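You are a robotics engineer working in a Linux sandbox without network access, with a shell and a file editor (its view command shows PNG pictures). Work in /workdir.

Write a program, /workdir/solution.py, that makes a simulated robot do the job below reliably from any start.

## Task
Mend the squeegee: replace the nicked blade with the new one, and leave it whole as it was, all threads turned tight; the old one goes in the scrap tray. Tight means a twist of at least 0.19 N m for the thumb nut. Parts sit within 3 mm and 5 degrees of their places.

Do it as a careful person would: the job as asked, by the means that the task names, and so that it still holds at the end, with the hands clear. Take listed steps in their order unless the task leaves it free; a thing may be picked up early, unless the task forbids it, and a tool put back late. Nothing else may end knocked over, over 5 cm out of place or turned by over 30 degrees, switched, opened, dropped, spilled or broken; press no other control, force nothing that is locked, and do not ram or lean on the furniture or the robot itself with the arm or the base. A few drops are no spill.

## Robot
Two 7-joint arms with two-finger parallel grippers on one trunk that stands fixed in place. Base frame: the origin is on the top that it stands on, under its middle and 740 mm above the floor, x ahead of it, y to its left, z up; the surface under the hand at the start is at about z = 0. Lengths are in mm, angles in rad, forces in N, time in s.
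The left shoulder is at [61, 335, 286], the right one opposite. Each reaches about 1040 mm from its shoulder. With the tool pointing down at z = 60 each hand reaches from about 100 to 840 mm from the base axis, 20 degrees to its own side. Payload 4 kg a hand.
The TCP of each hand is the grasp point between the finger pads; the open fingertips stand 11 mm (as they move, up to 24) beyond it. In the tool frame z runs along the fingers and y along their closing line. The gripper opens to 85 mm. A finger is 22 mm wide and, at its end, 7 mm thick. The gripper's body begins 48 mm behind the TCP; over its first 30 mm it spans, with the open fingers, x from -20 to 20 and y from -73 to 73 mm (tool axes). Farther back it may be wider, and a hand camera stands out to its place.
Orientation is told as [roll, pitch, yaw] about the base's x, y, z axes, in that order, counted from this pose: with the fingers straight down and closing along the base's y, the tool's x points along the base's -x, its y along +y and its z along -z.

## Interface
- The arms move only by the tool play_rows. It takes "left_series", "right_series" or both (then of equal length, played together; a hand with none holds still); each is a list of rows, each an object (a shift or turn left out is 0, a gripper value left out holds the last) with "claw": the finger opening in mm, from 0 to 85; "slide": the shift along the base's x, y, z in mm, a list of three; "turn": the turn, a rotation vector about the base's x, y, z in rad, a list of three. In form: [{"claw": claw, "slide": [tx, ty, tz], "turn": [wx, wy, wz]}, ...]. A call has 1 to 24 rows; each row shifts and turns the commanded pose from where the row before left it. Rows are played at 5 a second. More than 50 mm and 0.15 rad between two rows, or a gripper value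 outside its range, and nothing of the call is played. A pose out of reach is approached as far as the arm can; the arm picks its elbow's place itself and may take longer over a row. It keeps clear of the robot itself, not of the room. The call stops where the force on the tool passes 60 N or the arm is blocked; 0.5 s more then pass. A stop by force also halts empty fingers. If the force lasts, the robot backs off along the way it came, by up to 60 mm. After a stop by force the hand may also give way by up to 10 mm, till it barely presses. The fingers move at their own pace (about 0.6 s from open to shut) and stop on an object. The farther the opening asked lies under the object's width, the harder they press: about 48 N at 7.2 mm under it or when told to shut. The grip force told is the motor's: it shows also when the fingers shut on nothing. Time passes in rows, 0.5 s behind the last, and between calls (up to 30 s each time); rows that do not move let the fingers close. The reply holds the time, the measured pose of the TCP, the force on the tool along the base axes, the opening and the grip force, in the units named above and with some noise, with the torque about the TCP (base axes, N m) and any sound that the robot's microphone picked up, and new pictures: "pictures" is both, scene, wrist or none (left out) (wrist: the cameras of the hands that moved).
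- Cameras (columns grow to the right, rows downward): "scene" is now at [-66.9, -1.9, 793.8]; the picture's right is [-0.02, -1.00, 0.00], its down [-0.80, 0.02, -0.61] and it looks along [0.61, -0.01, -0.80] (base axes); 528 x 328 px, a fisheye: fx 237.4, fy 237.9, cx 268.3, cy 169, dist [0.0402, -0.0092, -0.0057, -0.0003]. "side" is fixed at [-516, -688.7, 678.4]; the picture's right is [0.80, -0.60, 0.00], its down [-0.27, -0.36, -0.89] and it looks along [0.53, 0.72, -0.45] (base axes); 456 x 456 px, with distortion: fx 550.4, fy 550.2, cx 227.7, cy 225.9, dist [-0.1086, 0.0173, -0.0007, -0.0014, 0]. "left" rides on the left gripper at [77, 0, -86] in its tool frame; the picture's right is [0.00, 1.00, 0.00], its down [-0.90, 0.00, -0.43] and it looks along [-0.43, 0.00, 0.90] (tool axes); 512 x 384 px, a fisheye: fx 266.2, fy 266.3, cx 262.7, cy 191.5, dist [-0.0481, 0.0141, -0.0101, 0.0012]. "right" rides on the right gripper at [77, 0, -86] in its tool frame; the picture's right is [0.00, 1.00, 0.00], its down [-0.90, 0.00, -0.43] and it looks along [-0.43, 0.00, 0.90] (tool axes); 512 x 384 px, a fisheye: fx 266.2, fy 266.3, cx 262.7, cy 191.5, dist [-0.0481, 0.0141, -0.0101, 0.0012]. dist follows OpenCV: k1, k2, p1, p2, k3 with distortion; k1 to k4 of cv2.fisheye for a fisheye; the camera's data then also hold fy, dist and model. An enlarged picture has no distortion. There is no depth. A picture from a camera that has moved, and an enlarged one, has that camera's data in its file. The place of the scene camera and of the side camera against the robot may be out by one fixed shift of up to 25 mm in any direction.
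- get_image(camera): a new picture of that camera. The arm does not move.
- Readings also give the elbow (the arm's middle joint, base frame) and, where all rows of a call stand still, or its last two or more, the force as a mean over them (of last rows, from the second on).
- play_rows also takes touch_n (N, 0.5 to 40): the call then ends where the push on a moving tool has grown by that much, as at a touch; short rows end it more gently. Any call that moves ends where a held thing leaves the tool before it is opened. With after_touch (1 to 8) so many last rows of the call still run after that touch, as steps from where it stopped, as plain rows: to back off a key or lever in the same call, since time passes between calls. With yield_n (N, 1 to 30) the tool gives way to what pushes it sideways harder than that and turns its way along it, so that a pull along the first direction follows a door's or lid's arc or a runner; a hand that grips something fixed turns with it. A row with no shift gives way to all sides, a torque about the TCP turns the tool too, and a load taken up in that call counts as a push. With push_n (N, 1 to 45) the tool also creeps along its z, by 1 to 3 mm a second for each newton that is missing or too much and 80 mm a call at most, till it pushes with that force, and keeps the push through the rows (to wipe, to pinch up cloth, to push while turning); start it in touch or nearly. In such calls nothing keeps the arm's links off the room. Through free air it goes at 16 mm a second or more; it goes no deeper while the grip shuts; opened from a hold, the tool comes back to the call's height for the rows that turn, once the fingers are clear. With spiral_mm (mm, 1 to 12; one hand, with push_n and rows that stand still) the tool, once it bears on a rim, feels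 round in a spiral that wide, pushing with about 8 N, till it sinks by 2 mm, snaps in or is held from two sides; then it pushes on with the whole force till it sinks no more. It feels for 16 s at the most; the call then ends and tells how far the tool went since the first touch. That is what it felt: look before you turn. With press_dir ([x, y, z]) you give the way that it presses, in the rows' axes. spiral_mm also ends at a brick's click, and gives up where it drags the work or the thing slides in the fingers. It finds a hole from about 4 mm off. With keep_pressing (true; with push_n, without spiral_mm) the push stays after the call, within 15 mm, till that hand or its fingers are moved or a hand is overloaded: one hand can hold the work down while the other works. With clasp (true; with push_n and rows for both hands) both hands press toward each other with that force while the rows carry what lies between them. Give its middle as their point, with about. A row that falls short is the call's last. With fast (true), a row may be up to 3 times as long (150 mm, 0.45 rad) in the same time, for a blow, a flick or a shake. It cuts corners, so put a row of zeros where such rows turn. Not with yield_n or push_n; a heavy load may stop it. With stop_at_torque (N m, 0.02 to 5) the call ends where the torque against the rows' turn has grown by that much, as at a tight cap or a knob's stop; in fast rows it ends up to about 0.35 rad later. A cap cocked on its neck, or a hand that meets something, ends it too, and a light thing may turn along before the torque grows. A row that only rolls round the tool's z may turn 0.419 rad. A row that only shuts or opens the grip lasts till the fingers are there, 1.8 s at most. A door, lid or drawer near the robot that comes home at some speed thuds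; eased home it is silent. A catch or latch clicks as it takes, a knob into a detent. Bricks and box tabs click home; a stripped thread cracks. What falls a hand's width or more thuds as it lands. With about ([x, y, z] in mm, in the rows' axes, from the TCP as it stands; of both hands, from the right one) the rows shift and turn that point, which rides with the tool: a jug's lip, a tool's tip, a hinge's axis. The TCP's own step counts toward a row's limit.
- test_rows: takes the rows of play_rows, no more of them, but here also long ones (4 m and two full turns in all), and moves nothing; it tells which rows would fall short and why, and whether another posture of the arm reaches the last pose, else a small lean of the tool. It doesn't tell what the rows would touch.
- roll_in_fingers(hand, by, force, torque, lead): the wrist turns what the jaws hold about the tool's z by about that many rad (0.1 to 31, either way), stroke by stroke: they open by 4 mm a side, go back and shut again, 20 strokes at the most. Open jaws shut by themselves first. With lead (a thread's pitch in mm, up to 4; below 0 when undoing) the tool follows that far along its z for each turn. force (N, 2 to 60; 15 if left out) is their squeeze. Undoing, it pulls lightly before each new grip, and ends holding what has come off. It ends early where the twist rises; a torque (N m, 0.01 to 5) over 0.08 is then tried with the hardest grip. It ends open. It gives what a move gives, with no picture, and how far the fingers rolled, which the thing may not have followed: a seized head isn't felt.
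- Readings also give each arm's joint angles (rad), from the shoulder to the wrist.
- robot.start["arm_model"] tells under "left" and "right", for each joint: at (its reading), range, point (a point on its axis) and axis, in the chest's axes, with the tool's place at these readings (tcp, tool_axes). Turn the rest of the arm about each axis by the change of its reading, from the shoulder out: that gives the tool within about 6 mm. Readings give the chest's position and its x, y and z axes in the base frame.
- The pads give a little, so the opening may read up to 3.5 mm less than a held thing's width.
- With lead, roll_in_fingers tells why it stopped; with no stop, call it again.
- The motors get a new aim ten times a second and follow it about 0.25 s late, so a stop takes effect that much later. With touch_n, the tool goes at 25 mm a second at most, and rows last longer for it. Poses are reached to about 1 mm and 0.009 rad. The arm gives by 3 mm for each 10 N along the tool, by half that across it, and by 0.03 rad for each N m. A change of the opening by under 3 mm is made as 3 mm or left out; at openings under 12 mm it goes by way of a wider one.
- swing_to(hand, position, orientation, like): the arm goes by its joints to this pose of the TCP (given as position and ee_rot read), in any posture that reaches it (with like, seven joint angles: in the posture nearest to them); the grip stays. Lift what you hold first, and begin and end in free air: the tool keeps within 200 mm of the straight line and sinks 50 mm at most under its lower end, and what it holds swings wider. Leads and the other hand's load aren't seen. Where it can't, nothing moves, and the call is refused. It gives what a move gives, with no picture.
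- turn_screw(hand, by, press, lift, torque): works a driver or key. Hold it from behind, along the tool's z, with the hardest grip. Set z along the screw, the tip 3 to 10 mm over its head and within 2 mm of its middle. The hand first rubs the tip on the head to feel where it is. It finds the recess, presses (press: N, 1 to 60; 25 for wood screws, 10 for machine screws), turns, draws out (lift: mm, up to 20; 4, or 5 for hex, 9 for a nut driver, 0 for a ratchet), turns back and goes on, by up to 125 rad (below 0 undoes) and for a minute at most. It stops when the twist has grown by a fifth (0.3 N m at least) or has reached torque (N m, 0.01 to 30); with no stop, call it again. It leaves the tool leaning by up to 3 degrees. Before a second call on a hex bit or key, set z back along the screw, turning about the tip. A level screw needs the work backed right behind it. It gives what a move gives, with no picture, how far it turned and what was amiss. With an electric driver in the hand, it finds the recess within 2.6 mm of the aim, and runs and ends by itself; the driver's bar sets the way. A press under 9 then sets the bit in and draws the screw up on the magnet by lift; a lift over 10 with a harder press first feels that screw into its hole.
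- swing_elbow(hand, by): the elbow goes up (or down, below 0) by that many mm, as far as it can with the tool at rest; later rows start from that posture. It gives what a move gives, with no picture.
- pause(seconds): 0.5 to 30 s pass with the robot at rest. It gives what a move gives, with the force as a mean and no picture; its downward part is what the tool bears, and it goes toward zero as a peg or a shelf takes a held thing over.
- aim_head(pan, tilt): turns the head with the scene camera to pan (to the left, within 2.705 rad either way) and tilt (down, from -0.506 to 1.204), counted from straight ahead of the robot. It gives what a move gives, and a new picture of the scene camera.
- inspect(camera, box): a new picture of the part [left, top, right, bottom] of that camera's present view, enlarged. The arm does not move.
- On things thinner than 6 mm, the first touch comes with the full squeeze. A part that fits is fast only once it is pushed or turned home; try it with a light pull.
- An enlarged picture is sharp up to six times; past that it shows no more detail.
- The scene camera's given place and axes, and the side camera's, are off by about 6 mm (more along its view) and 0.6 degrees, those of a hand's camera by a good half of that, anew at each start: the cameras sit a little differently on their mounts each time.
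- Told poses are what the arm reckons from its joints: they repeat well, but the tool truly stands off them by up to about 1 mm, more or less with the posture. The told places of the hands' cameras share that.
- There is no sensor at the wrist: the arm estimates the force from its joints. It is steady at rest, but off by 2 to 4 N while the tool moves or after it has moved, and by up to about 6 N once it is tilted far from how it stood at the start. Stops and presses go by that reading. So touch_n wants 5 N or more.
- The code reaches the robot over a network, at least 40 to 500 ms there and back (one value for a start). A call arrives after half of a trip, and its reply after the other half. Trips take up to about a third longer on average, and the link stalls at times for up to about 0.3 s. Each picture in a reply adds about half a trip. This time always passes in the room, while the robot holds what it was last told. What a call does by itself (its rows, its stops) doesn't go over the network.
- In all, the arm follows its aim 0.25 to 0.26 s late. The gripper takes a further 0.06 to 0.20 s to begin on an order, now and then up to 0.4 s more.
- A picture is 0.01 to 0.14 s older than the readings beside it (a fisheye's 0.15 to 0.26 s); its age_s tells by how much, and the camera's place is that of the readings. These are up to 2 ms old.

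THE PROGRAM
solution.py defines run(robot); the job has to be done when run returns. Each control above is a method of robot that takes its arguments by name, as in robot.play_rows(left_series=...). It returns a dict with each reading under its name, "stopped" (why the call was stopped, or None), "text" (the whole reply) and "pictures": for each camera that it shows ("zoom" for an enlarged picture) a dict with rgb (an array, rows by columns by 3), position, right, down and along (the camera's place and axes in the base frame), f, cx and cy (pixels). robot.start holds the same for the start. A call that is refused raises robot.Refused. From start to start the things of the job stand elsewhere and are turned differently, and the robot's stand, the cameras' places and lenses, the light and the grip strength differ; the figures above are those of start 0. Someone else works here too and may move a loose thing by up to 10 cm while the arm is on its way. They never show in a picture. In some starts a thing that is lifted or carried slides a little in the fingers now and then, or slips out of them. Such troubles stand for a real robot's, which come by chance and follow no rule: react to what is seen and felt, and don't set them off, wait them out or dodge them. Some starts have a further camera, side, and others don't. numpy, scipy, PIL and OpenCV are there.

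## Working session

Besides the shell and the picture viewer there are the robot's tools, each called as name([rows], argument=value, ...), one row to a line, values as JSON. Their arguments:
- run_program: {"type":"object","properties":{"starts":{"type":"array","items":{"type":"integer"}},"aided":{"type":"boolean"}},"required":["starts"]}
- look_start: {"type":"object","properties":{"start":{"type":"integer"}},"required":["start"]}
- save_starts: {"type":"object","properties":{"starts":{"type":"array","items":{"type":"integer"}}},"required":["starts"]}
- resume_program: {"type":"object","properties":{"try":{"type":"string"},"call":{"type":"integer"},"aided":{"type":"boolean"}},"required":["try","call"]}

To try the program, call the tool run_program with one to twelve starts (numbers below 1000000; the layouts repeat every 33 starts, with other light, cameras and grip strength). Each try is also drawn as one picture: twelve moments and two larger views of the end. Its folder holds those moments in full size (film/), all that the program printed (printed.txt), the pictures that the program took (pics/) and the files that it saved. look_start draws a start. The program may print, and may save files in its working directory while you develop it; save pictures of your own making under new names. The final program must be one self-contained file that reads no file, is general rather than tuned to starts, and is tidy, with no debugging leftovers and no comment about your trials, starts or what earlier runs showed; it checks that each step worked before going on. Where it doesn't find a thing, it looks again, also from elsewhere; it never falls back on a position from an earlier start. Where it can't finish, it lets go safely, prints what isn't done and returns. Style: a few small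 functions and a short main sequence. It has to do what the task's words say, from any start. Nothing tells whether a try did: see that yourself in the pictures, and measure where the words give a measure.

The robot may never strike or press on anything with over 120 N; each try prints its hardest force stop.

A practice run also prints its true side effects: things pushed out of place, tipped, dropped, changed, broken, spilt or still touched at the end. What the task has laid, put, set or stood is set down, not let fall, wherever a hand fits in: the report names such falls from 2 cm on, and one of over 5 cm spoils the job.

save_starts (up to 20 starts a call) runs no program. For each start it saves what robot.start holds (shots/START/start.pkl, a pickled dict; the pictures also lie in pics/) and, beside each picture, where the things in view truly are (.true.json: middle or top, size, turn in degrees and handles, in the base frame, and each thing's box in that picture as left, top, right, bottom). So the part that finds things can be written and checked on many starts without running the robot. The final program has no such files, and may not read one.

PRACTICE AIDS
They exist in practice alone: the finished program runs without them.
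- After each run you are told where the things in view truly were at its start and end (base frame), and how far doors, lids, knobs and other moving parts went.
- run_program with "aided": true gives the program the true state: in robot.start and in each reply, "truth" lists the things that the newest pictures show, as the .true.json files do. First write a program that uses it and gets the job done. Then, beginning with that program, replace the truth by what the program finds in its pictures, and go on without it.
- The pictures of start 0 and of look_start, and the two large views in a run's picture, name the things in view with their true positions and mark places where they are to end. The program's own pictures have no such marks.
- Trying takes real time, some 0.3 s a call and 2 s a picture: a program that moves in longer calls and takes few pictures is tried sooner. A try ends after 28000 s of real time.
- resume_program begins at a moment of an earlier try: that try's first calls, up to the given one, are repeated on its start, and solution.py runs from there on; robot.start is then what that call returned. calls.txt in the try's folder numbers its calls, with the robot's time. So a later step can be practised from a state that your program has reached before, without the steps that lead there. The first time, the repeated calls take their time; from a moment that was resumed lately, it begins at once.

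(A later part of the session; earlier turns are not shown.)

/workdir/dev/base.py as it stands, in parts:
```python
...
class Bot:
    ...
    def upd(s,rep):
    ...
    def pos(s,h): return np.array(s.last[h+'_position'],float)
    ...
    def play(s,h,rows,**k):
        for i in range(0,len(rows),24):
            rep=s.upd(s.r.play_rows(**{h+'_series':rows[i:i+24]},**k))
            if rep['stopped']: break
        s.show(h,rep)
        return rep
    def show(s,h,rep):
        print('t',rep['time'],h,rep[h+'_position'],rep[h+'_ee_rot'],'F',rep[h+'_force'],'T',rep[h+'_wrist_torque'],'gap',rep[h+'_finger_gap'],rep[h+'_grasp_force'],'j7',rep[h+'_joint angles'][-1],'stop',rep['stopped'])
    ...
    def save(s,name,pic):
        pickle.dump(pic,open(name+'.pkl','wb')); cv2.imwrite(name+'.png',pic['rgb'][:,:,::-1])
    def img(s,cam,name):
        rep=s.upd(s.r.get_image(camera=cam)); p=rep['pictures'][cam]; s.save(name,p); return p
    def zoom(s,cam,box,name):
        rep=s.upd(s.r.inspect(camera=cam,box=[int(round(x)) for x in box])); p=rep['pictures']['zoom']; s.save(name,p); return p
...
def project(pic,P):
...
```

```bash
cd /workdir; cat runs/005_start1/printed.txt | sed 's/ stop None//; s/gap.*j7/j7/; s/right//'
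```

```text
t 1.6 left [298.7, 380.1, 339.5] [-0.005, -0.005, 0.002] F [0.2, -1.9, -0.7] T [0.52, -0.08, 0.05] j7 2.309
t 4.3  [300.3, -0.5, 300.4] [0.0, -0.002, -1.31] F [0.2, 0.3, -0.9] T [0.14, 0.16, 0.0] j7 0.787
t 6.1  [287.0, -15.7, 98.8] [0.0, -0.003, -1.31] F [-1.0, -1.4, -2.3] T [0.18, -0.14, -0.04] j7 0.644
still
t 6.9  [287.2, -15.6, 99.2] [0.002, -0.002, -1.31] F [-1.1, -1.4, -2.6] T [0.19, -0.14, -0.04] j7 0.644
t 7.7  [287.2, -15.6, 99.2] [0.002, -0.002, -1.31] F [-1.0, -1.5, -2.4] T [0.2, -0.14, -0.04] j7 0.644
t 8.5  [287.2, -15.6, 99.1] [0.002, -0.003, -1.31] F [-1.1, -1.4, -2.5] T [0.17, -0.15, -0.04] j7 0.644
small x
t 9.3  [287.2, -15.6, 99.2] [0.002, -0.002, -1.31] F [-1.1, -1.4, -2.5] T [0.18, -0.15, -0.04] j7 0.644
t 10.1  [288.4, -15.2, 99.1] [0.002, -0.002, -1.31] F [-0.7, -1.5, -2.3] T [0.1, -0.18, -0.07] j7 0.646
t 10.9  [288.3, -15.2, 99.0] [0.002, -0.003, -1.31] F [-0.7, -1.6, -2.4] T [0.12, -0.18, -0.07] j7 0.646
t 11.8  [288.3, -15.2, 99.0] [0.002, -0.002, -1.31] F [-0.8, -1.5, -2.4] T [0.09, -0.19, -0.07] j7 0.646
t 12.6  [288.3, -15.2, 99.0] [0.002, -0.002, -1.31] F [-0.7, -1.4, -2.3] T [0.08, -0.17, -0.07] j7 0.646
t 13.4  [288.3, -15.2, 99.0] [0.002, -0.002, -1.31] F [-0.6, -1.5, -2.4] T [0.09, -0.18, -0.07] j7 0.646
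t 14.2  [288.3, -15.2, 99.0] [0.002, -0.002, -1.31] F [-0.7, -1.5, -2.4] T [0.09, -0.18, -0.07] j7 0.646
t 15.0  [288.3, -15.2, 99.0] [0.002, -0.002, -1.31] F [-0.8, -1.5, -2.3] T [0.09, -0.19, -0.08] j7 0.646
t 15.8  [288.3, -15.2, 99.0] [0.002, -0.002, -1.31] F [-0.6, -1.5, -2.3] T [0.1, -0.16, -0.07] j7 0.646
t 16.6  [287.2, -15.5, 99.0] [0.002, -0.003, -1.31] F [-0.5, -1.5, -2.8] T [0.04, -0.21, -0.19] j7 0.644
small y
t 17.4  [287.4, -15.4, 99.2] [0.002, -0.002, -1.31] F [-0.5, -1.5, -2.8] T [0.04, -0.2, -0.19] j7 0.644
t 18.2  [287.3, -15.4, 99.1] [0.002, -0.003, -1.31] F [-0.6, -1.4, -2.8] T [0.01, -0.21, -0.19] j7 0.644
t 19.0  [287.3, -15.4, 99.1] [0.002, -0.002, -1.31] F [-0.4, -1.5, -2.8] T [0.04, -0.19, -0.2] j7 0.644
t 19.9  [287.6, -14.7, 99.0] [0.0, -0.003, -1.31] F [-1.0, -1.9, -2.7] T [0.21, -0.28, -0.25] j7 0.644
t 20.7  [287.8, -14.8, 99.3] [0.002, -0.002, -1.31] F [-0.7, -1.8, -2.7] T [0.22, -0.25, -0.25] j7 0.644
t 21.5  [287.7, -14.8, 99.2] [0.002, -0.002, -1.31] F [-0.7, -1.6, -2.6] T [0.2, -0.26, -0.25] j7 0.644
t 22.3  [287.7, -14.8, 99.2] [0.002, -0.002, -1.31] F [-0.7, -1.7, -2.8] T [0.21, -0.25, -0.26] j7 0.644
t 23.1  [287.7, -14.8, 99.2] [0.002, -0.002, -1.31] F [-0.7, -1.6, -2.6] T [0.21, -0.25, -0.27] j7 0.644
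t 23.9  [287.7, -14.8, 99.2] [0.002, -0.002, -1.31] F [-0.7, -1.6, -2.5] T [0.2, -0.25, -0.25] j7 0.644
t 24.7  [288.0, -16.0, 99.1] [0.002, -0.003, -1.31] F [-0.6, -1.7, -2.4] T [0.17, -0.2, -0.22] j7 0.646
z
t 25.5  [287.8, -15.9, 97.2] [0.002, -0.003, -1.31] F [-0.4, -1.3, -1.8] T [0.01, -0.05, -0.11] j7 0.644
t 26.3  [287.8, -16.0, 95.0] [0.002, -0.003, -1.31] F [-0.5, -1.0, -1.4] T [0.0, -0.03, 0.03] j7 0.642
t 27.1  [288.2, -15.7, 93.5] [0.002, -0.002, -1.31] F [-0.1, -0.9, -0.5] T [0.01, 0.0, 0.09] j7 0.641
t 27.9  [287.7, -15.9, 91.4] [0.002, -0.003, -1.31] F [0.0, -1.0, -0.5] T [0.08, 0.1, 0.19] j7 0.639
t 28.8  [287.6, -16.1, 89.6] [0.0, -0.003, -1.31] F [-1.2, -0.7, -0.8] T [0.19, -0.1, 0.16] j7 0.635
t 29.6  [287.9, -16.0, 91.5] [0.002, -0.002, -1.31] F [-1.4, -1.2, -1.9] T [0.18, -0.2, 0.11] j7 0.637
t 30.4  [287.7, -15.8, 93.7] [0.002, -0.002, -1.31] F [-0.3, -0.5, -0.7] T [0.05, 0.09, 0.01] j7 0.639
t 31.2  [287.8, -15.9, 94.9] [0.002, -0.002, -1.31] F [0.0, -0.9, -0.6] T [0.12, 0.04, 0.01] j7 0.641
t 32.0  [287.8, -15.9, 97.4] [0.002, -0.002, -1.31] F [-0.3, -0.4, -2.2] T [0.06, -0.03, -0.1] j7 0.642
t 32.8  [287.8, -15.8, 99.6] [0.002, -0.002, -1.31] F [-0.9, -1.1, -2.3] T [0.12, -0.04, 0.07] j7 0.646
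roll
t 34.9  [288.1, -15.9, 99.2] [0.004, -0.002, 0.691] F [-0.7, -0.1, -2.3] T [0.08, -0.01, -0.03] j7 1.937
t 39.3  [288.2, -15.3, 99.8] [-0.005, 0.002, 1.773] F [-0.6, 0.3, -0.9] T [0.12, -0.07, -0.05] j7 -1.314
t 42.0  [288.4, -15.8, 100.0] [0.005, 0.0, -1.305] F [-1.4, 0.0, -1.0] T [0.06, 0.06, 0.11] j7 0.171
[0.321, 0.691, -0.923, 1.979, 0.749, 0.852, 0.171]
t 44.4  [288.5, -15.8, 99.5] [0.005, 0.002, 0.695] F [-1.6, -1.0, -1.3] T [0.13, -0.2, -0.11] j7 1.806
t 48.9  [287.4, -15.4, 99.0] [-0.002, 0.002, 1.777] F [-1.1, -0.5, -0.9] T [0.07, 0.02, -0.01] j7 -1.337
t 51.7  [288.4, -15.3, 99.5] [-0.002, 0.0, -1.309] F [-0.4, 0.0, -2.7] T [-0.07, 0.03, 0.11] j7 0.147
[0.3, 0.714, -0.962, 1.974, 0.775, 0.874, 0.147]
```

```bash
cd /workdir; cat >> dev/base.py <<'E'
class Bot2(Bot):
    def __init__(s,robot):
        Bot.__init__(s,robot); s.aim={}; s.yaw={}
        for h in('left','right'): s.yaw[h]=s.last[h+'_ee_rot'][2]; s.sync(h)
    def sync(s,h):
        s.aim[h]=s.pos(h); y=s.last[h+'_ee_rot'][2]; s.yaw[h]+=(y-s.yaw[h]+np.pi)%(2*np.pi)-np.pi
    def mv(s,h,p=None,yaw=None,claw=None,step=45,ts=0.14,dz=0,hold=0,**k):
        p=(s.aim[h] if p is None else np.array(p,float))+[0,0,dz]; yaw=s.yaw[h] if yaw is None else yaw
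        d=p-s.aim[h]; w=yaw-s.yaw[h]
        n=int(max(1,np.ceil(np.linalg.norm(d)/step),np.ceil(abs(w)/ts)))
        rows=[{'slide':list(d/n),'turn':[0,0,w/n]} for i in range(n)]+[{}]*hold
        if claw is not None: rows[0]['claw']=claw
        rep=s.play(h,rows,**k); s.aim[h]=p; s.yaw[h]=yaw
        if rep['stopped'] or 'push_n' in k: s.sync(h)
        return rep
    def tr(b):
        print('   TRUTH',[(t['name'][:6],[int(x) for x in t['centre']],t['yaw'],t['tilt']) for t in b.rawtruth if t['name'] in('thumb nut','squeegee handle','clamp bar','nicked blade','new blade')])
    def look(b,h,name,pts,half=40):
        p=b.img(h,name); p['tool']=(b.pos(h),b.last[h+'_ee_rot']); b.save(name,p)
        for i,q in enumerate(pts):
            c=project(p,q); c=np.clip(c,[half,half],[511-half,383-half]); z=b.zoom(h,[c[0]-half,c[1]-half,c[0]+half,c[1]+half],name+'_%d'%i); z['tool']=p['tool']; b.save(name+'_%d'%i,z)
        b.tr()
E
cat > dev/e4.py <<'E'
def run(robot):
    b=Bot2(robot); T=dict(b.truth)
    b.mv('left',[300,380,340])
    bar=np.array(T['clamp bar']['centre']); y=np.radians(T['clamp bar']['yaw']+90); o=bar*[1,1,0]
    u=np.array([np.cos(y),np.sin(y),0]); v=np.array([-np.sin(y),np.cos(y),0]); Z=np.array([0,0,1.])
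    h='right'; y0=y-np.pi/2
    b.mv(h,[300,0,300],y0)
    for k,sg in enumerate((-1,1)):
        n=o+v*62*sg
        b.mv(h,n+Z*100,y,claw=36); b.mv(h,n+Z*58,step=15); b.mv(h,n+Z*55)
        for i in range(8+k):
            b.mv(h,claw=20)
            b.mv(h,yaw=y-5.2,dz=0.83,ts=0.41,fast=True)
            if i==7+k: break
            b.mv(h,claw=34)
            if i>=5 or i==0: b.look(h,'n%d_%d'%(k,i),[b.pos(h)-Z*14],50)
            b.mv(h,yaw=y,ts=0.41)
        b.mv(h,dz=20,step=5); b.look(h,'off%d'%k,[n+Z*36])
        b.mv(h,n-u*80+Z*80,y0); b.mv(h,n-u*80+Z*32); b.mv(h,dz=-12,step=2,touch_n=6); b.mv(h,claw=40); b.mv(h,dz=70)
        b.look(h,'laid%d'%k,[n-u*80+Z*15])
    b.mv(h,o+Z*90,y0,claw=40); b.look(h,'bar',[o+v*62+Z*33,o-v*62+Z*33])
    b.mv(h,o+Z*48,step=15); b.mv(h,o+Z*45); b.mv(h,claw=22); b.look(h,'barg',[o+v*62+Z*33,o-v*62+Z*33])
    b.mv(h,dz=20,step=3); b.look(h,'barl',[o+v*62+Z*49,o-v*62+Z*49])
    b.mv(h,o-u*130+Z*65);b.mv(h,o-u*130+Z*30); b.mv(h,dz=-12,step=2,touch_n=6); b.mv(h,claw=45); b.mv(h,dz=70); b.look(h,'bart',[o-u*130+v*62+Z*8,o-u*130-v*62+Z*8])
    c=o-u*13
    b.mv(h,c+Z*80,claw=66); b.look(h,'old',[o+v*62+Z*28,o-v*62+Z*28])
    b.mv(h,c+Z*35,step=10);b.mv(h,c+Z*33); b.mv(h,claw=50); b.look(h,'oldg',[o+v*62+Z*28,o-v*62+Z*28])
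    b.mv(h,dz=35,step=3); b.look(h,'oldl',[o+v*62+Z*56,o-v*62+Z*56])
    t=np.array(T['scrap']['top']); b.mv(h,t+Z*70,np.radians(T['scrap']['yaw'])); b.look(h,'tray',[]); b.mv(h,t+Z*30);b.mv(h,dz=-14,step=2,touch_n=6); b.mv(h,claw=68); b.mv(h,dz=90); b.look(h,'tray2',[])
    b.mv(h,c+Z*100,y0,claw=85); b.look(h,'studs',[o+v*62+Z*28,o-v*62+Z*28])
    b.mv(h,c+Z*70+u*30,y); b.look(h,'studsb',[o+v*62+Z*28,o-v*62+Z*28])
E
cat dev/base.py dev/e4.py > solution.py
```

```text
(no output)
```

run_program(starts=[1], aided=true)

```text
start 1: the program ran to its end; ended at 267 s after 159 calls; force stops 1, the hardest at 104 N; side effects: none; picture: runs/006_start1/film.png
truly, at the start (base frame, mm): squeegee handle middle [304.0, 53.0, 18.0], turned -75.0 degrees; new blade middle [236.0, 302.0, 17.0], turned -74.0 degrees; clamp bar middle [272.0, 44.0, 25.0], turned -75.0 degrees; thumb nut middle [256.0, 104.0, 36.0], turned -75.0 degrees; thumb nut middle [288.0, -16.0, 36.0], turned -75.0 degrees; nicked blade middle [259.0, 41.0, 16.0], turned -75.0 degrees; scrap top [236.0, -289.0, 4.0], turned -82.0 degrees; leaflet middle [536.0, 135.0, 133.0], turned -91.0 degrees; blade rest middle [236.0, 302.0, 6.0], turned -74.0 degrees; scrap tray middle [236.0, -289.0, 15.0], turned -82.0 degrees; screen ink pot middle [570.0, -438.0, 65.0], turned -102.0 degrees
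truly, at the end (base frame, mm): squeegee handle middle [307.0, -40.0, 18.0], turned -158.0 degrees; new blade middle [236.0, 302.0, 17.0], turned -74.0 degrees; clamp bar middle [295.0, -9.0, 25.0], turned -158.0 degrees; thumb nut middle [352.0, 14.0, 36.0], turned -158.0 degrees; thumb nut middle [237.0, -33.0, 36.0], turned 170.0 degrees; nicked blade middle [290.0, 3.0, 16.0], turned -158.0 degrees; scrap top [177.0, -305.0, 4.0], turned -59.0 degrees; blade rest middle [236.0, 302.0, 6.0], turned -74.0 degrees; leaflet middle [568.0, 136.0, 133.0], turned -86.0 degrees; scrap tray middle [177.0, -305.0, 15.0], turned -59.0 degrees
e
   TRUTH [('squeeg', [307, -40, 18], -158.0, 0), ('new bl', [236, 302, 17], -74.0, 0), ('clamp ', [295, -9, 25], -158.0, 0), ('thumb ', [352, 14, 36], -158.0, 0), ('thumb ', [237, -33, 36], 170.0, 0), ('nicked', [290, 3, 16], -158.0, 0)]
t 250.0 right [259.0, 40.6, 68.3] [-0.03, 0.011, -1.309] F [-2.6, 2.2, -2.1] T [-0.31, -0.04, 0.02] gap 50.4 0.1 j7 0.756 stop None
   TRUTH [('squeeg', [307, -40, 18], -158.0, 0), ('new bl', [236, 302, 17], -74.0, 0), ('clamp ', [295, -9, 25], -158.0, 0), ('thumb ', [352, 14, 36], -158.0, 0), ('thumb ', [237, -33, 36], 170.0, 0), ('nicked', [290, 3, 16], -158.0, 0)]
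t 255.2 right [241.0, -236.7, 73.4] [-0.035, 0.016, -1.41] F [0.3, 1.4, -2.6] T [-0.23, 0.3, 0.01] gap 50.4 0.1 j7 -0.19 stop None
   TRUTH [('squeeg', [307, -40, 18], -158.0, 0), ('new bl', [236, 302, 17], -74.0, 0), ('clamp ', [295, -9, 25], -158.0, 0), ('thumb ', [352, 14, 36], -158.0, 0), ('thumb ', [237, -33, 36], 170.0, 0), ('nicked', [290, 3, 16], -158.0, 0)]
t 256.2 right [242.9, -236.2, 64.6] [-0.044, 0.005, -1.408] F [-1.1, 0.3, -0.9] T [-0.08, -0.03, 0.05] gap 50.4 0.0 j7 -0.237 stop None
t 258.2 right [244.7, -235.0, 53.6] [-0.052, 0.005, -1.409] F [-1.2, 0.7, -0.9] T [-0.25, 0.14, 0.12] gap 50.4 0.1 j7 -0.283 stop None
t 259.3 right [244.7, -235.1, 53.6] [-0.052, 0.005, -1.409] F [-1.0, 0.8, -1.0] T [-0.27, 0.17, 0.11] gap 68.4 0.0 j7 -0.283 stop None
t 260.3 right [244.9, -235.2, 143.4] [-0.049, 0.007, -1.41] F [-0.5, 0.4, -0.3] T [-0.19, 0.09, 0.15] gap 68.4 0.0 j7 -0.042 stop None
   TRUTH [('squeeg', [307, -40, 18], -158.0, 0), ('new bl', [236, 302, 17], -74.0, 0), ('clamp ', [295, -9, 25], -158.0, 0), ('thumb ', [352, 14, 36], -158.0, 0), ('thumb ', [237, -33, 36], 170.0, 0), ('nicked', [290, 3, 16], -158.0, 0)]
t 262.8 right [268.1, 95.3, 133.3] [-0.049, 0.003, -1.29] F [-1.1, -0.8, -0.9] T [0.04, 0.15, -0.09] gap 85.1 0.1 j7 -0.065 stop None
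   TRUTH [('squeeg', [307, -40, 18], -158.0, 0), ('new bl', [236, 302, 17], -74.0, 0), ('clamp ', [295, -9, 25], -158.0, 0), ('thumb ', [352, 14, 36], -158.0, 0), ('thumb ', [237, -33, 36], 170.0, 0), ('nicked', [290, 3, 16], -158.0, 0)]
t 266.3 right [297.1, 102.1, 103.6] [-0.049, 0.009, 0.279] F [-0.9, 0.8, -1.6] T [-0.14, 0.0, 0.16] gap 85.1 0.0 j7 1.435 stop None
   TRUTH [('squeeg', [307, -40, 18], -158.0, 0), ('new bl', [236, 302, 17], -74.0, 0), ('clamp ', [295, -9, 25], -158.0, 0), ('thumb ', [352, 14, 36], -158.0, 0), ('thumb ', [237, -33, 36], 170.0, 0), ('nicked', [290, 3, 16], -158.0, 0)]
```

```bash
cd /workdir; cat runs/006_start1/printed.txt | sed 's/ stop None//; s/right//' | awk 'NR<16 || (NR>30 && NR<55) || NR>80' | cut -c1-250
```

```text
t 1.6 left [298.7, 380.1, 339.5] [-0.005, -0.005, 0.002] F [0.2, -1.9, -0.7] T [0.52, -0.08, 0.05] gap 85.1 0.0 j7 2.309
t 4.3  [300.3, -0.5, 300.4] [0.0, -0.002, -1.31] F [0.2, 0.3, -0.9] T [0.14, 0.16, 0.0] gap 85.1 0.1 j7 0.787
t 7.3  [287.3, -15.3, 98.9] [0.0, 0.003, 0.263] F [-0.9, 2.2, -2.5] T [-0.25, -0.01, 0.1] gap 36.4 0.0 j7 1.993
t 8.5  [287.6, -16.0, 57.6] [0.0, 0.004, 0.26] F [-1.6, 0.7, -0.6] T [-0.11, 0.05, 0.09] gap 36.4 0.0 j7 1.923
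t 9.3  [287.9, -15.8, 53.9] [-0.002, 0.004, 0.26] F [-2.7, 0.6, -1.0] T [-0.04, -0.17, -0.1] gap 36.4 0.0 j7 1.916
t 11.1  [288.0, -15.7, 54.8] [-0.002, 0.004, 0.26] F [-2.6, 0.6, -1.0] T [0.09, -0.26, -0.14] gap 25.6 24.0 j7 1.916
t 15.5  [287.6, -15.2, 55.1] [0.003, -0.002, 1.346] F [-0.7, 0.2, -2.7] T [0.0, -0.05, 0.1] gap 25.2 23.6 j7 -1.66
t 16.9  [288.1, -16.1, 56.1] [0.003, -0.002, 1.346] F [-0.5, 0.3, -0.6] T [-0.07, 0.14, -0.06] gap 34.0 0.0 j7 -1.662
   TRUTH [('squeeg', [244, -78, 18], 83.0, 0), ('new bl', [236, 302, 17], -74.0, 0), ('clamp ', [277, -82, 25], 83.0, 0), ('thumb ', [269, -143, 36], 83.0, 0), ('thumb ', [284, -20, 36], 68.0, 0), ('nicked', [290, -83, 16], 83.0, 0)]
t 21.5  [288.8, -15.6, 55.4] [0.003, 0.0, 0.267] F [0.6, -0.1, -2.2] T [0.06, 0.46, 0.13] gap 34.0 0.0 j7 1.524
t 23.1  [288.5, -16.7, 55.9] [0.0, 0.0, 0.258] F [0.7, -3.4, -2.3] T [0.15, 0.16, 0.07] gap 25.2 25.2 j7 1.515
t 27.4  [288.0, -15.4, 56.3] [0.003, -0.003, 1.344] F [-1.2, 0.6, -2.9] T [-0.13, -0.12, 0.2] gap 24.8 22.8 j7 -1.824
t 28.6  [287.9, -15.4, 57.3] [0.003, 0.0, 1.346] F [-1.2, -0.3, -1.1] T [-0.1, 0.13, 0.05] gap 34.0 0.1 j7 -1.829
t 33.1  [288.3, -15.8, 57.2] [0.004, -0.001, 0.262] F [-1.9, 0.6, -2.5] T [0.07, -0.21, 0.09] gap 34.0 0.1 j7 1.487
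t 34.8  [288.1, -16.3, 57.4] [0.002, -0.001, 0.262] F [-1.9, 0.6, -2.5] T [0.1, -0.25, 0.07] gap 25.2 25.4 j7 1.489
t 77.5  [288.5, -15.2, 62.9] [0.003, -0.002, 0.263] F [-2.7, 1.4, -0.8] T [-0.2, -0.15, -0.18] gap 34.0 0.0 j7 1.515
t 78.7  [288.1, -14.4, 62.9] [0.007, -0.002, 0.265] F [-3.6, 3.8, 1.5] T [0.02, -0.08, 0.06] gap 25.2 27.7 j7 1.517
t 83.0  [287.5, -14.7, 62.6] [0.002, -0.002, 1.347] F [-2.1, 0.6, -4.3] T [-0.2, 0.18, 0.13] gap 25.2 23.7 j7 -1.73
t 84.0  [287.9, -15.7, 64.0] [0.0, 0.002, 1.344] F [-2.8, 1.8, -0.6] T [-0.32, -0.14, 0.04] gap 34.0 0.0 j7 -1.737
   TRUTH [('squeeg', [218, -32, 18], 39.0, 0), ('new bl', [236, 302, 17], -74.0, 0), ('clamp ', [239, -57, 25], 39.0, 0), ('thumb ', [191, -96, 36], 39.0, 0), ('thumb ', [287, -18, 36], 5.0, 0), ('nicked', [247, -67, 16], 39.0, 0)]
t 88.7  [288.5, -15.4, 63.8] [0.0, -0.005, 0.265] F [-0.5, 0.9, -0.5] T [-0.07, 0.1, 0.04] gap 34.0 0.0 j7 1.47
t 89.7  [288.6, -16.1, 63.4] [-0.004, 0.004, 0.266] F [0.3, -2.0, -0.4] T [0.11, 0.14, 0.08] gap 25.2 26.4 j7 1.482
t 94.0  [287.4, -15.0, 63.4] [-0.002, -0.002, 1.342] F [-2.2, 1.5, -5.3] T [-0.13, 0.02, 0.17] gap 25.6 25.0 j7 -1.784
t 95.4  [287.8, -15.8, 85.0] [0.0, -0.002, 1.344] F [-2.6, -0.5, -6.3] T [0.07, -0.02, -0.16] gap 25.6 25.8 j7 -1.826
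   TRUTH [('squeeg', [316, -78, 32], 142.0, 9), ('new bl', [236, 302, 17], -74.0, 0), ('clamp ', [337, -54, 42], 142.0, 9), ('thumb ', [385, -94, 49], 142.0, 9), ('thumb ', [288, -17, 59], 108.0, 9), ('nicked', [345, -42, 36], 142.0, 9)]
t 98.3  [258.1, -23.8, 84.0] [0.002, 0.0, 2.747] F [-1.3, 0.1, -2.6] T [-0.06, -0.13, -0.01] gap 18.4 0.1 j7 -0.696 stop stopped in row 11 (right hand): the held thing left the tool; the commanded pose is now the measured one
t 99.9  [219.0, -29.7, 54.1] [-0.028, 0.014, 2.745] F [-1.1, -0.1, 4.8] T [-0.21, 0.17, 0.02] gap 24.8 8.5 j7 -0.663 stop stopped in row 2 (right hand): the force on the tool passed its limit at 104 N (the readings are from after the stop); the comma
t 101.0  [218.5, -30.6, 55.8] [-0.028, 0.014, 2.745] F [0.0, 0.4, 2.0] T [-0.19, 0.24, -0.1] gap 23.6 4.3 j7 -0.67 stop stopped in row 2 (right hand): the force on the tool changed by as much as was asked; the commanded pose now lies on the row's lin
t 102.0  [218.8, -29.5, 55.0] [-0.028, 0.014, 2.745] F [-0.9, -0.5, 1.0] T [-0.07, 0.14, -0.07] gap 42.8 0.1 j7 -0.67
t 103.0  [219.0, -29.4, 125.5] [-0.031, 0.012, 2.745] F [-1.4, 0.2, -1.1] T [-0.12, -0.04, -0.15] gap 40.3 0.0 j7 -0.892
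   TRUTH [('squeeg', [307, -40, 18], -158.0, 0), ('new bl', [236, 302, 17], -74.0, 0), ('clamp ', [295, -9, 25], -158.0, 0), ('thumb ', [352, 14, 36], -158.0, 0), ('thumb ', [237, -33, 36], 170.0, 0), ('nicked', [290, 3, 16], -158.0, 0)]
t 110.2  [256.5, 105.3, 99.8] [-0.029, 0.01, 0.267] F [-0.7, 0.0, 0.1] T [-0.2, -0.01, -0.03] gap 36.4 0.0 j7 2.14
t 111.4  [255.2, 104.6, 57.5] [-0.03, 0.011, 0.263] F [-2.5, -0.1, -1.7] T [0.15, -0.24, 0.24] gap 36.4 0.1 j7 2.136
t 112.2  [255.7, 105.2, 54.6] [-0.028, 0.011, 0.263] F [-2.4, -0.1, -0.1] T [0.03, -0.16, 0.06] gap 36.4 0.0 j7 2.135
t 113.2  [255.5, 105.2, 55.4] [-0.028, 0.011, 0.263] F [-2.6, -0.1, -0.6] T [0.04, -0.16, 0.15] gap 20.3 0.1 j7 2.135
t 118.3  [255.3, 104.9, 55.9] [-0.029, 0.011, 1.344] F [-0.3, 1.6, -0.9] T [-0.18, 0.08, -0.03] gap 20.3 0.1 j7 -2.138
t 119.5  [255.2, 105.0, 55.9] [-0.029, 0.011, 1.346] F [-0.2, 1.5, -0.8] T [-0.17, 0.1, -0.02] gap 34.4 0.1 j7 -2.136
   TRUTH [('squeeg', [307, -40, 18], -158.0, 0), ('new bl', [236, 302, 17], -74.0, 0), ('clamp ', [295, -9, 25], -158.0, 0), ('thumb ', [352, 14, 36], -158.0, 0), ('thumb ', [237, -33, 36], 170.0, 0), ('nicked', [290, 3, 16], -158.0, 0)]
t 124.6  [255.8, 105.2, 55.8] [-0.028, 0.014, 0.263] F [-2.2, -0.4, -1.8] T [0.03, -0.24, 0.14] gap 34.4 0.1 j7 1.504
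t 196.0  [255.6, 105.2, 63.8] [-0.026, 0.011, 0.262] F [-1.6, 0.4, -2.2] T [0.0, -0.14, 0.09] gap 20.3 0.1 j7 1.457
t 200.6  [255.3, 105.4, 65.7] [-0.032, 0.011, 1.343] F [-0.3, 1.3, -2.5] T [-0.06, 0.19, -0.07] gap 20.3 0.0 j7 -2.225
t 201.6  [255.4, 105.0, 65.5] [-0.03, 0.012, 1.344] F [-0.3, 0.9, -2.0] T [0.01, 0.02, 0.01] gap 34.4 0.0 j7 -2.224
   TRUTH [('squeeg', [307, -40, 18], -158.0, 0), ('new bl', [236, 302, 17], -74.0, 0), ('clamp ', [295, -9, 25], -158.0, 0), ('thumb ', [352, 14, 36], -158.0, 0), ('thumb ', [237, -33, 36], 170.0, 0), ('nicked', [290, 3, 16], -158.0, 0)]
t 206.5  [255.8, 105.1, 65.1] [-0.031, 0.012, 0.271] F [-0.7, 0.6, -2.2] T [0.06, 0.05, -0.05] gap 34.4 0.1 j7 1.429
t 207.9  [255.4, 105.4, 64.8] [-0.031, 0.014, 0.265] F [-0.8, 1.4, -1.4] T [-0.12, -0.03, 0.01] gap 20.3 0.0 j7 1.426
t 212.6  [255.5, 105.1, 67.0] [-0.03, 0.007, 1.346] F [-1.1, 0.3, -1.7] T [-0.13, 0.04, -0.03] gap 20.3 0.0 j7 -2.272
t 214.0  [256.4, 104.9, 86.9] [-0.031, 0.007, 1.347] F [-0.6, -0.2, -1.6] T [-0.04, 0.01, 0.03] gap 20.3 0.2 j7 -2.293
   TRUTH [('squeeg', [307, -40, 18], -158.0, 0), ('new bl', [236, 302, 17], -74.0, 0), ('clamp ', [295, -9, 25], -158.0, 0), ('thumb ', [352, 14, 36], -158.0, 0), ('thumb ', [237, -33, 36], 170.0, 0), ('nicked', [290, 3, 16], -158.0, 0)]
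t 220.7  [177.6, 83.7, 83.8] [-0.028, 0.012, -1.311] F [-1.3, -0.5, -3.8] T [0.12, 0.03, -0.04] gap 20.3 0.0 j7 0.55
t 221.7  [177.6, 83.6, 35.6] [-0.028, 0.01, -1.309] F [-0.4, 0.6, -0.4] T [-0.12, 0.03, -0.06] gap 20.3 0.1 j7 0.545
t 223.6  [177.7, 84.2, 24.6] [-0.026, 0.012, -1.309] F [-1.6, -1.0, -0.7] T [0.02, -0.03, -0.07] gap 20.3 0.2 j7 0.543
t 224.8  [177.7, 83.9, 24.3] [-0.026, 0.012, -1.309] F [-1.0, -0.5, -1.3] T [0.02, 0.14, -0.01] gap 40.3 0.2 j7 0.541
t 225.8  [177.2, 84.1, 94.4] [-0.026, 0.014, -1.309] F [-1.2, 0.5, -2.3] T [-0.07, -0.04, 0.06] gap 40.3 0.0 j7 0.557
   TRUTH [('squeeg', [307, -40, 18], -158.0, 0), ('new bl', [236, 302, 17], -74.0, 0), ('clamp ', [295, -9, 25], -158.0, 0), ('thumb ', [352, 14, 36], -158.0, 0), ('thumb ', [237, -33, 36], 170.0, 0), ('nicked', [290, 3, 16], -158.0, 0)]
t 227.5  [271.4, 44.5, 93.9] [-0.03, 0.014, -1.309] F [-1.3, 2.4, -1.9] T [-0.36, -0.01, 0.04] gap 40.3 0.1 j7 0.782
   TRUTH [('squeeg', [307, -40, 18], -158.0, 0), ('new bl', [236, 302, 17], -74.0, 0), ('clamp ', [295, -9, 25], -158.0, 0), ('thumb ', [352, 14, 36], -158.0, 0), ('thumb ', [237, -33, 36], 170.0, 0), ('nicked', [290, 3, 16], -158.0, 0)]
t 229.2  [270.8, 44.3, 51.6] [-0.028, 0.011, -1.309] F [-1.8, 0.0, -0.7] T [0.06, 0.07, -0.01] gap 40.3 0.0 j7 0.771
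t 230.0  [271.3, 44.9, 49.1] [-0.026, 0.012, -1.309] F [-0.5, -0.2, -0.1] T [0.14, 0.11, -0.07] gap 40.3 0.0 j7 0.771
t 231.2  [271.3, 44.9, 48.9] [-0.026, 0.012, -1.309] F [-0.4, 0.0, -0.2] T [0.11, 0.13, -0.07] gap 22.3 0.0 j7 0.771
   TRUTH [('squeeg', [307, -40, 18], -158.0, 0), ('new bl', [236, 302, 17], -74.0, 0), ('clamp ', [295, -9, 25], -158.0, 0), ('thumb ', [352, 14, 36], -158.0, 0), ('thumb ', [237, -33, 36], 170.0, 0), ('nicked', [290, 3, 16], -158.0, 0)]
t 233.8  [270.8, 44.7, 70.1] [-0.026, 0.012, -1.309] F [-0.7, 0.2, -1.3] T [-0.19, 0.26, -0.03] gap 22.3 0.1 j7 0.791
   TRUTH [('squeeg', [307, -40, 18], -158.0, 0), ('new bl', [236, 302, 17], -74.0, 0), ('clamp ', [295, -9, 25], -158.0, 0), ('thumb ', [352, 14, 36], -158.0, 0), ('thumb ', [237, -33, 36], 170.0, 0), ('nicked', [290, 3, 16], -158.0, 0)]
t 235.6  [145.1, 10.8, 69.1] [-0.024, 0.012, -1.309] F [-1.2, -0.6, -1.5] T [0.14, -0.14, 0.07] gap 22.3 0.0 j7 0.529
t 236.4  [145.2, 11.1, 34.1] [-0.028, 0.011, -1.309] F [-2.0, 0.0, -1.0] T [0.11, -0.14, -0.02] gap 22.3 0.0 j7 0.525
t 238.4  [145.6, 11.1, 24.8] [-0.026, 0.01, -1.309] F [-1.4, 0.6, -0.4] T [-0.21, -0.07, -0.09] gap 22.3 0.0 j7 0.524 stop stopped in row 6 (right hand): the force on the tool changed by as much as was asked; the commanded pose now lies on the row's 
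t 239.8  [145.6, 11.1, 24.7] [-0.026, 0.01, -1.309] F [-1.2, 0.7, -0.8] T [-0.2, -0.05, -0.1] gap 45.2 0.1 j7 0.524
t 240.8  [145.7, 11.3, 95.2] [-0.024, 0.014, -1.309] F [-1.5, 1.0, -3.9] T [-0.02, -0.11, -0.02] gap 45.2 0.1 j7 0.52
   TRUTH [('squeeg', [307, -40, 18], -158.0, 0), ('new bl', [236, 302, 17], -74.0, 0), ('clamp ', [295, -9, 25], -158.0, 0), ('thumb ', [352, 14, 36], -158.0, 0), ('thumb ', [237, -33, 36], 170.0, 0), ('nicked', [290, 3, 16], -158.0, 0)]
t 242.6  [259.5, 40.8, 78.9] [-0.035, 0.011, -1.309] F [-0.4, 0.1, -1.7] T [-0.11, 0.2, 0.16] gap 66.4 0.0 j7 0.749
   TRUTH [('squeeg', [307, -40, 18], -158.0, 0), ('new bl', [236, 302, 17], -74.0, 0), ('clamp ', [295, -9, 25], -158.0, 0), ('thumb ', [352, 14, 36], -158.0, 0), ('thumb ', [237, -33, 36], 170.0, 0), ('nicked', [290, 3, 16], -158.0, 0)]
t 244.7  [259.3, 40.8, 34.1] [-0.03, 0.011, -1.307] F [-1.5, 0.8, -1.2] T [-0.19, -0.12, 0.07] gap 66.4 0.0 j7 0.759
t 245.5  [259.2, 40.6, 32.1] [-0.03, 0.011, -1.309] F [-2.2, 0.3, -1.2] T [-0.12, -0.17, 0.04] gap 66.4 0.1 j7 0.759
t 246.5  [259.2, 40.6, 32.1] [-0.03, 0.011, -1.307] F [-2.3, 0.3, -1.4] T [-0.12, -0.19, 0.04] gap 50.4 0.1 j7 0.759
   TRUTH [('squeeg', [307, -40, 18], -158.0, 0), ('new bl', [236, 302, 17], -74.0, 0), ('clamp ', [295, -9, 25], -158.0, 0), ('thumb ', [352, 14, 36], -158.0, 0), ('thumb ', [237, -33, 36], 170.0, 0), ('nicked', [290, 3, 16], -158.0, 0)]
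t 250.0  [259.0, 40.6, 68.3] [-0.03, 0.011, -1.309] F [-2.6, 2.2, -2.1] T [-0.31, -0.04, 0.02] gap 50.4 0.1 j7 0.756
   TRUTH [('squeeg', [307, -40, 18], -158.0, 0), ('new bl', [236, 302, 17], -74.0, 0), ('clamp ', [295, -9, 25], -158.0, 0), ('thumb ', [352, 14, 36], -158.0, 0), ('thumb ', [237, -33, 36], 170.0, 0), ('nicked', [290, 3, 16], -158.0, 0)]
t 255.2  [241.0, -236.7, 73.4] [-0.035, 0.016, -1.41] F [0.3, 1.4, -2.6] T [-0.23, 0.3, 0.01] gap 50.4 0.1 j7 -0.19
   TRUTH [('squeeg', [307, -40, 18], -158.0, 0), ('new bl', [236, 302, 17], -74.0, 0), ('clamp ', [295, -9, 25], -158.0, 0), ('thumb ', [352, 14, 36], -158.0, 0), ('thumb ', [237, -33, 36], 170.0, 0), ('nicked', [290, 3, 16], -158.0, 0)]
t 256.2  [242.9, -236.2, 64.6] [-0.044, 0.005, -1.408] F [-1.1, 0.3, -0.9] T [-0.08, -0.03, 0.05] gap 50.4 0.0 j7 -0.237
t 258.2  [244.7, -235.0, 53.6] [-0.052, 0.005, -1.409] F [-1.2, 0.7, -0.9] T [-0.25, 0.14, 0.12] gap 50.4 0.1 j7 -0.283
t 259.3  [244.7, -235.1, 53.6] [-0.052, 0.005, -1.409] F [-1.0, 0.8, -1.0] T [-0.27, 0.17, 0.11] gap 68.4 0.0 j7 -0.283
t 260.3  [244.9, -235.2, 143.4] [-0.049, 0.007, -1.41] F [-0.5, 0.4, -0.3] T [-0.19, 0.09, 0.15] gap 68.4 0.0 j7 -0.042
   TRUTH [('squeeg', [307, -40, 18], -158.0, 0), ('new bl', [236, 302, 17], -74.0, 0), ('clamp ', [295, -9, 25], -158.0, 0), ('thumb ', [352, 14, 36], -158.0, 0), ('thumb ', [237, -33, 36], 170.0, 0), ('nicked', [290, 3, 16], -158.0, 0)]
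t 262.8  [268.1, 95.3, 133.3] [-0.049, 0.003, -1.29] F [-1.1, -0.8, -0.9] T [0.04, 0.15, -0.09] gap 85.1 0.1 j7 -0.065
   TRUTH [('squeeg', [307, -40, 18], -158.0, 0), ('new bl', [236, 302, 17], -74.0, 0), ('clamp ', [295, -9, 25], -158.0, 0), ('thumb ', [352, 14, 36], -158.0, 0), ('thumb ', [237, -33, 36], 170.0, 0), ('nicked', [290, 3, 16], -158.0, 0)]
t 266.3  [297.1, 102.1, 103.6] [-0.049, 0.009, 0.279] F [-0.9, 0.8, -1.6] T [-0.14, 0.0, 0.16] gap 85.1 0.0 j7 1.435
   TRUTH [('squeeg', [307, -40, 18], -158.0, 0), ('new bl', [236, 302, 17], -74.0, 0), ('clamp ', [295, -9, 25], -158.0, 0), ('thumb ', [352, 14, 36], -158.0, 0), ('thumb ', [237, -33, 36], 170.0, 0), ('nicked', [290, 3, 16], -158.0, 0)]
```

```bash
cd /workdir; cat > dev/e5.py <<'E'
def run(robot):
    b=Bot2(robot); T=dict(b.truth); b.show=lambda h,r: r['stopped'] and print(r['stopped'])
    b.mv('left',[300,380,340])
    bar=np.array(T['clamp bar']['centre']); y=np.radians(T['clamp bar']['yaw']+90); o=bar*[1,1,0]
    u=np.array([np.cos(y),np.sin(y),0]); v=np.array([-np.sin(y),np.cos(y),0]); Z=np.array([0,0,1.])
    h='right'; y0=y-np.pi/2
    def rp():
        r=b.last; n=[t for t in b.rawtruth if t['name']=='thumb nut'][-1]; s=b.truth['squeegee handle']
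        print(r['time'],'yaw',round(np.degrees(r[h+'_ee_rot'][2]-y0),1),'z',r[h+'_position'][2],'F',r[h+'_force'],'Tz',r[h+'_wrist_torque'][2],r[h+'_finger_gap'],r[h+'_grasp_force'],'nut',n['yaw']-s['yaw'],n['centre'][2],'sq',s['yaw'],r.get('sound',''),[k for k in r if k not in robot.start and 'mean' not in k])
    b.mv(h,[300,0,300],y0)
    n=o-v*62
    b.mv(h,n+Z*100,y0,claw=36); b.mv(h,n+Z*59,step=15); b.mv(h,n+Z*56)
    b.mv(h,claw=10,pictures='wrist'); rp()
    def turn(a,**k):
        b.upd(robot.play_rows(right_series=[{'turn':[0,0,a]}],push_n=20,pictures='wrist',**k)); rp()
    b.upd(robot.play_rows(right_series=[{}]*4,push_n=20,pictures='wrist')); rp(); print(b.last['text'][-300:])
    for i in range(8): turn(-0.2)
    for i in range(22): turn(0.2)
E
cat dev/base.py dev/e5.py > solution.py
```

```text
(no output)
```

run_program(starts=[1], aided=true)

```text
start 1: the program ran to its end; ended at 39 s after 37 calls; force stops 0; side effects: sq bar is still touched; sq nut1 is still touched; picture: runs/007_start1/film.png
truly, at the start (base frame, mm): squeegee handle middle [304.0, 53.0, 18.0], turned -75.0 degrees; new blade middle [236.0, 302.0, 17.0], turned -74.0 degrees; clamp bar middle [272.0, 44.0, 25.0], turned -75.0 degrees; thumb nut middle [256.0, 104.0, 36.0], turned -75.0 degrees; thumb nut middle [288.0, -16.0, 36.0], turned -75.0 degrees; nicked blade middle [259.0, 41.0, 16.0], turned -75.0 degrees; scrap top [236.0, -289.0, 4.0], turned -82.0 degrees; leaflet middle [536.0, 135.0, 133.0], turned -91.0 degrees; blade rest middle [236.0, 302.0, 6.0], turned -74.0 degrees; scrap tray middle [236.0, -289.0, 15.0], turned -82.0 degrees; screen ink pot middle [570.0, -438.0, 65.0], turned -102.0 degrees
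truly, at the end (base frame, mm): squeegee handle middle [305.0, 54.0, 18.0], turned -75.0 degrees; new blade middle [236.0, 302.0, 17.0], turned -74.0 degrees; clamp bar middle [273.0, 45.0, 25.0], turned -75.0 degrees; thumb nut middle [257.0, 105.0, 36.0], turned -74.0 degrees; thumb nut middle [290.0, -15.0, 37.0], turned 81.0 degrees; nicked blade middle [261.0, 42.0, 16.0], turned -75.0 degrees; scrap top [236.0, -289.0, 4.0], turned -82.0 degrees; scrap tray middle [236.0, -289.0, 15.0], turned -82.0 degrees; leaflet middle [536.0, 135.0, 133.0], turned -91.0 degrees; blade rest middle [236.0, 302.0, 6.0], turned -74.0 degrees
n about the tool's z of"]
22.8 yaw -35.1 z 52.9 F [-2.3, 0.9, 21.1] Tz -0.37 24.8 40.8 nut -21.0 36.0 sq -75.0  ["right joints allow a turn about the tool's z of"]
23.8 yaw -23.8 z 52.5 F [-3.0, 1.8, 19.8] Tz -0.41 25.2 40.8 nut -20.0 36.0 sq -75.0  ["right joints allow a turn about the tool's z of"]
24.7 yaw -11.8 z 52.7 F [-4.0, 2.6, 19.8] Tz -0.3 25.2 40.7 nut -15.0 36.0 sq -75.0  ["right joints allow a turn about the tool's z of"]
25.7 yaw -0.2 z 52.9 F [-5.4, 2.6, 20.1] Tz -0.16 25.2 40.8 nut -3.0 36.0 sq -75.0  ["right joints allow a turn about the tool's z of"]
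26.6 yaw 11.5 z 52.7 F [-5.7, 1.8, 22.1] Tz -0.03 25.2 40.6 nut 8.0 36.0 sq -75.0  ["right joints allow a turn about the tool's z of"]
27.6 yaw 22.8 z 52.7 F [-7.9, 2.2, 21.2] Tz -0.13 25.2 40.2 nut 20.0 36.0 sq -75.0  ["right joints allow a turn about the tool's z of"]
28.5 yaw 34.2 z 52.6 F [-8.0, 1.5, 19.9] Tz -0.17 25.2 40.5 nut 31.0 36.0 sq -75.0  ["right joints allow a turn about the tool's z of"]
29.5 yaw 45.6 z 52.9 F [-8.9, 0.1, 20.1] Tz -0.07 25.2 40.7 nut 42.0 36.0 sq -75.0  ["right joints allow a turn about the tool's z of"]
30.5 yaw 57.3 z 52.7 F [-9.8, -1.8, 23.5] Tz 0.06 25.2 40.5 nut 54.0 36.0 sq -75.0  ["right joints allow a turn about the tool's z of"]
31.4 yaw 69.0 z 52.8 F [-8.1, -1.3, 19.9] Tz 0.07 25.2 40.9 nut 66.0 36.0 sq -75.0  ["right joints allow a turn about the tool's z of"]
32.4 yaw 80.5 z 52.9 F [-7.7, -3.4, 17.0] Tz -0.02 25.2 40.5 nut 77.0 36.0 sq -75.0  ["right joints allow a turn about the tool's z of"]
33.4 yaw 91.6 z 52.9 F [-10.0, -3.7, 20.0] Tz -0.16 25.2 40.6 nut 88.0 36.0 sq -75.0  ["right joints allow a turn about the tool's z of"]
34.3 yaw 103.1 z 52.9 F [-10.1, -6.2, 21.5] Tz -0.14 25.2 41.1 nut 100.0 37.0 sq -75.0  ["right joints allow a turn about the tool's z of"]
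35.3 yaw 114.6 z 52.9 F [-6.3, -6.7, 20.4] Tz -0.04 25.2 40.9 nut 111.0 37.0 sq -75.0  ["right joints allow a turn about the tool's z of"]
36.3 yaw 125.9 z 52.7 F [-8.3, -9.6, 19.5] Tz -0.06 25.2 41.0 nut 122.0 37.0 sq -75.0  ["right joints allow a turn about the tool's z of"]
37.3 yaw 137.4 z 52.8 F [-6.8, -9.6, 22.9] Tz -0.04 25.2 40.8 nut 134.0 37.0 sq -75.0  ["right joints allow a turn about the tool's z of"]
38.3 yaw 148.5 z 52.8 F [-2.5, -8.7, 19.4] Tz -0.06 25.2 41.1 nut 145.0 37.0 sq -75.0  ["right joints allow a turn about the tool's z of"]
39.3 yaw 160.0 z 52.9 F [-1.7, -8.7, 19.4] Tz -0.15 25.2 41.2 nut 156.0 37.0 sq -75.0  ["right joints allow a turn about the tool's z of"]
```

```bash
cd /workdir; head -24 runs/007_start1/printed.txt | sed 's/\["right joints.*//' | cut -c1-200
```

```text
8.8 yaw -0.0 z 55.4 F [-1.1, 1.5, -1.0] Tz -0.02 25.6 41.1 nut 0.0 36.0 sq -75.0  
10.3 yaw -0.0 z 55.4 F [-4.3, -3.3, 19.9] Tz 0.0 25.6 40.6 nut 0.0 36.0 sq -75.0  
oint angles: [0.749, 0.604, -0.265, 2.033, 0.297, 0.539, 0.607]
right_elbow: [238.0, -173.0, 633.0]
right joints allow a turn about the tool's z of: [5.061, -3.316]
chest position: [-0.0, -0.2, 285.7]
chest axes: [[1.0, 0.0, 0.0002], [0.0, 1.0, 0.0], [-0.0002, 0.0, 1.0]]
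head pan, tilt: [0.3, 1.082]
11.2 yaw -11.0 z 53.4 F [-1.8, -4.1, 15.7] Tz 0.2 24.8 40.4 nut 0.0 36.0 sq -75.0  
12.2 yaw -22.4 z 52.8 F [-0.9, -3.7, 17.9] Tz 0.27 24.8 40.7 nut -8.0 36.0 sq -75.0  
13.2 yaw -33.8 z 52.7 F [-2.7, -3.7, 19.5] Tz 0.07 24.8 40.5 nut -16.0 36.0 sq -75.0  
14.1 yaw -44.7 z 52.6 F [-2.3, -4.5, 19.6] Tz 0.71 25.2 40.7 nut -24.0 36.0 sq -75.0  
15.1 yaw -56.4 z 52.6 F [-2.6, -2.1, 20.3] Tz 0.47 25.6 40.6 nut -27.0 36.0 sq -75.0  
16.1 yaw -68.5 z 52.8 F [-2.4, -0.6, 21.1] Tz 0.14 25.2 40.6 nut -28.0 36.0 sq -75.0  
17.0 yaw -79.0 z 52.8 F [-2.4, -2.0, 18.9] Tz 0.6 25.2 40.6 nut -28.0 36.0 sq -75.0  
18.0 yaw -90.9 z 52.8 F [-0.2, -1.2, 20.2] Tz 0.36 25.2 41.0 nut -40.0 36.0 sq -75.0  
18.9 yaw -81.1 z 52.8 F [-4.4, -1.9, 21.9] Tz -0.21 24.8 40.6 nut -35.0 36.0 sq -75.0  
19.9 yaw -69.5 z 52.8 F [-2.9, -3.4, 18.4] Tz -0.23 25.2 40.4 nut -30.0 36.0 sq -75.0  
20.9 yaw -58.5 z 52.7 F [-3.9, -2.6, 20.6] Tz -0.4 25.2 40.7 nut -23.0 36.0 sq -75.0  
21.8 yaw -46.6 z 52.7 F [-1.9, -3.3, 17.5] Tz -0.37 25.2 41.0 nut -22.0 36.0 sq -75.0  
22.8 yaw -35.1 z 52.9 F [-2.3, 0.9, 21.1] Tz -0.37 24.8 40.8 nut -21.0 36.0 sq -75.0  
23.8 yaw -23.8 z 52.5 F [-3.0, 1.8, 19.8] Tz -0.41 25.2 40.8 nut -20.0 36.0 sq -75.0  
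24.7 yaw -11.8 z 52.7 F [-4.0, 2.6, 19.8] Tz -0.3 25.2 40.7 nut -15.0 36.0 sq -75.0  
25.7 yaw -0.2 z 52.9 F [-5.4, 2.6, 20.1] Tz -0.16 25.2 40.8 nut -3.0 36.0 sq -75.0  
```

```bash
cd /workdir; grep -c "z of\"\]" runs/007_start1/printed.txt; grep -i "sound\|crack" runs/007_start1/printed.txt | head -3
python3 - <<'E'
s=open('dev/e4.py').read()
s=s.replace("b.mv(h,n+Z*100,y,claw=36)","b.mv(h,n+Z*100,y-5.0,claw=36)").replace("b.mv(h,yaw=y-5.2,dz=0.83,ts=0.41,fast=True)","b.mv(h,yaw=y+0.2,dz=0.83,ts=0.41)").replace("b.mv(h,yaw=y,ts=0.41)","b.mv(h,yaw=y-5.0,ts=0.41)").replace("range(8+k)","range(8+2*k)").replace("i==7+k","i==7+2*k")
s=s.replace("b=Bot2(robot);","b=Bot2(robot); b.show=lambda h,r: r['stopped'] and Bot.show(b,h,r);")
open('dev/e4.py','w').write(s)
s=open('dev/base.py').read()
s=s.replace("        b.tr()\n","        print(name,b.last['time'],b.last[h+'_position'],b.last[h+'_force'],b.last[h+'_finger_gap'],end=''); b.tr()\n")
s=s.replace("print('   TRUTH',[(t['name'][:6],[int(x) for x in t['centre']],t['yaw'],t['tilt']) for t in b.rawtruth if t['name'] in('thumb nut','squeegee handle','clamp bar','nicked blade','new blade')])","""cur=['%s %d,%d,%d y%d t%d'%(t['name'][:6],*t['centre'],t['yaw'],t['tilt']) for t in b.rawtruth if 'centre' in t]
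        print('  TRUTH',[c for c in cur if c not in getattr(b,'prev',[])]); b.prev=cur""")
open('dev/base.py','w').write(s)
E
cat dev/base.py dev/e4.py > solution.py
```

```text
32
```

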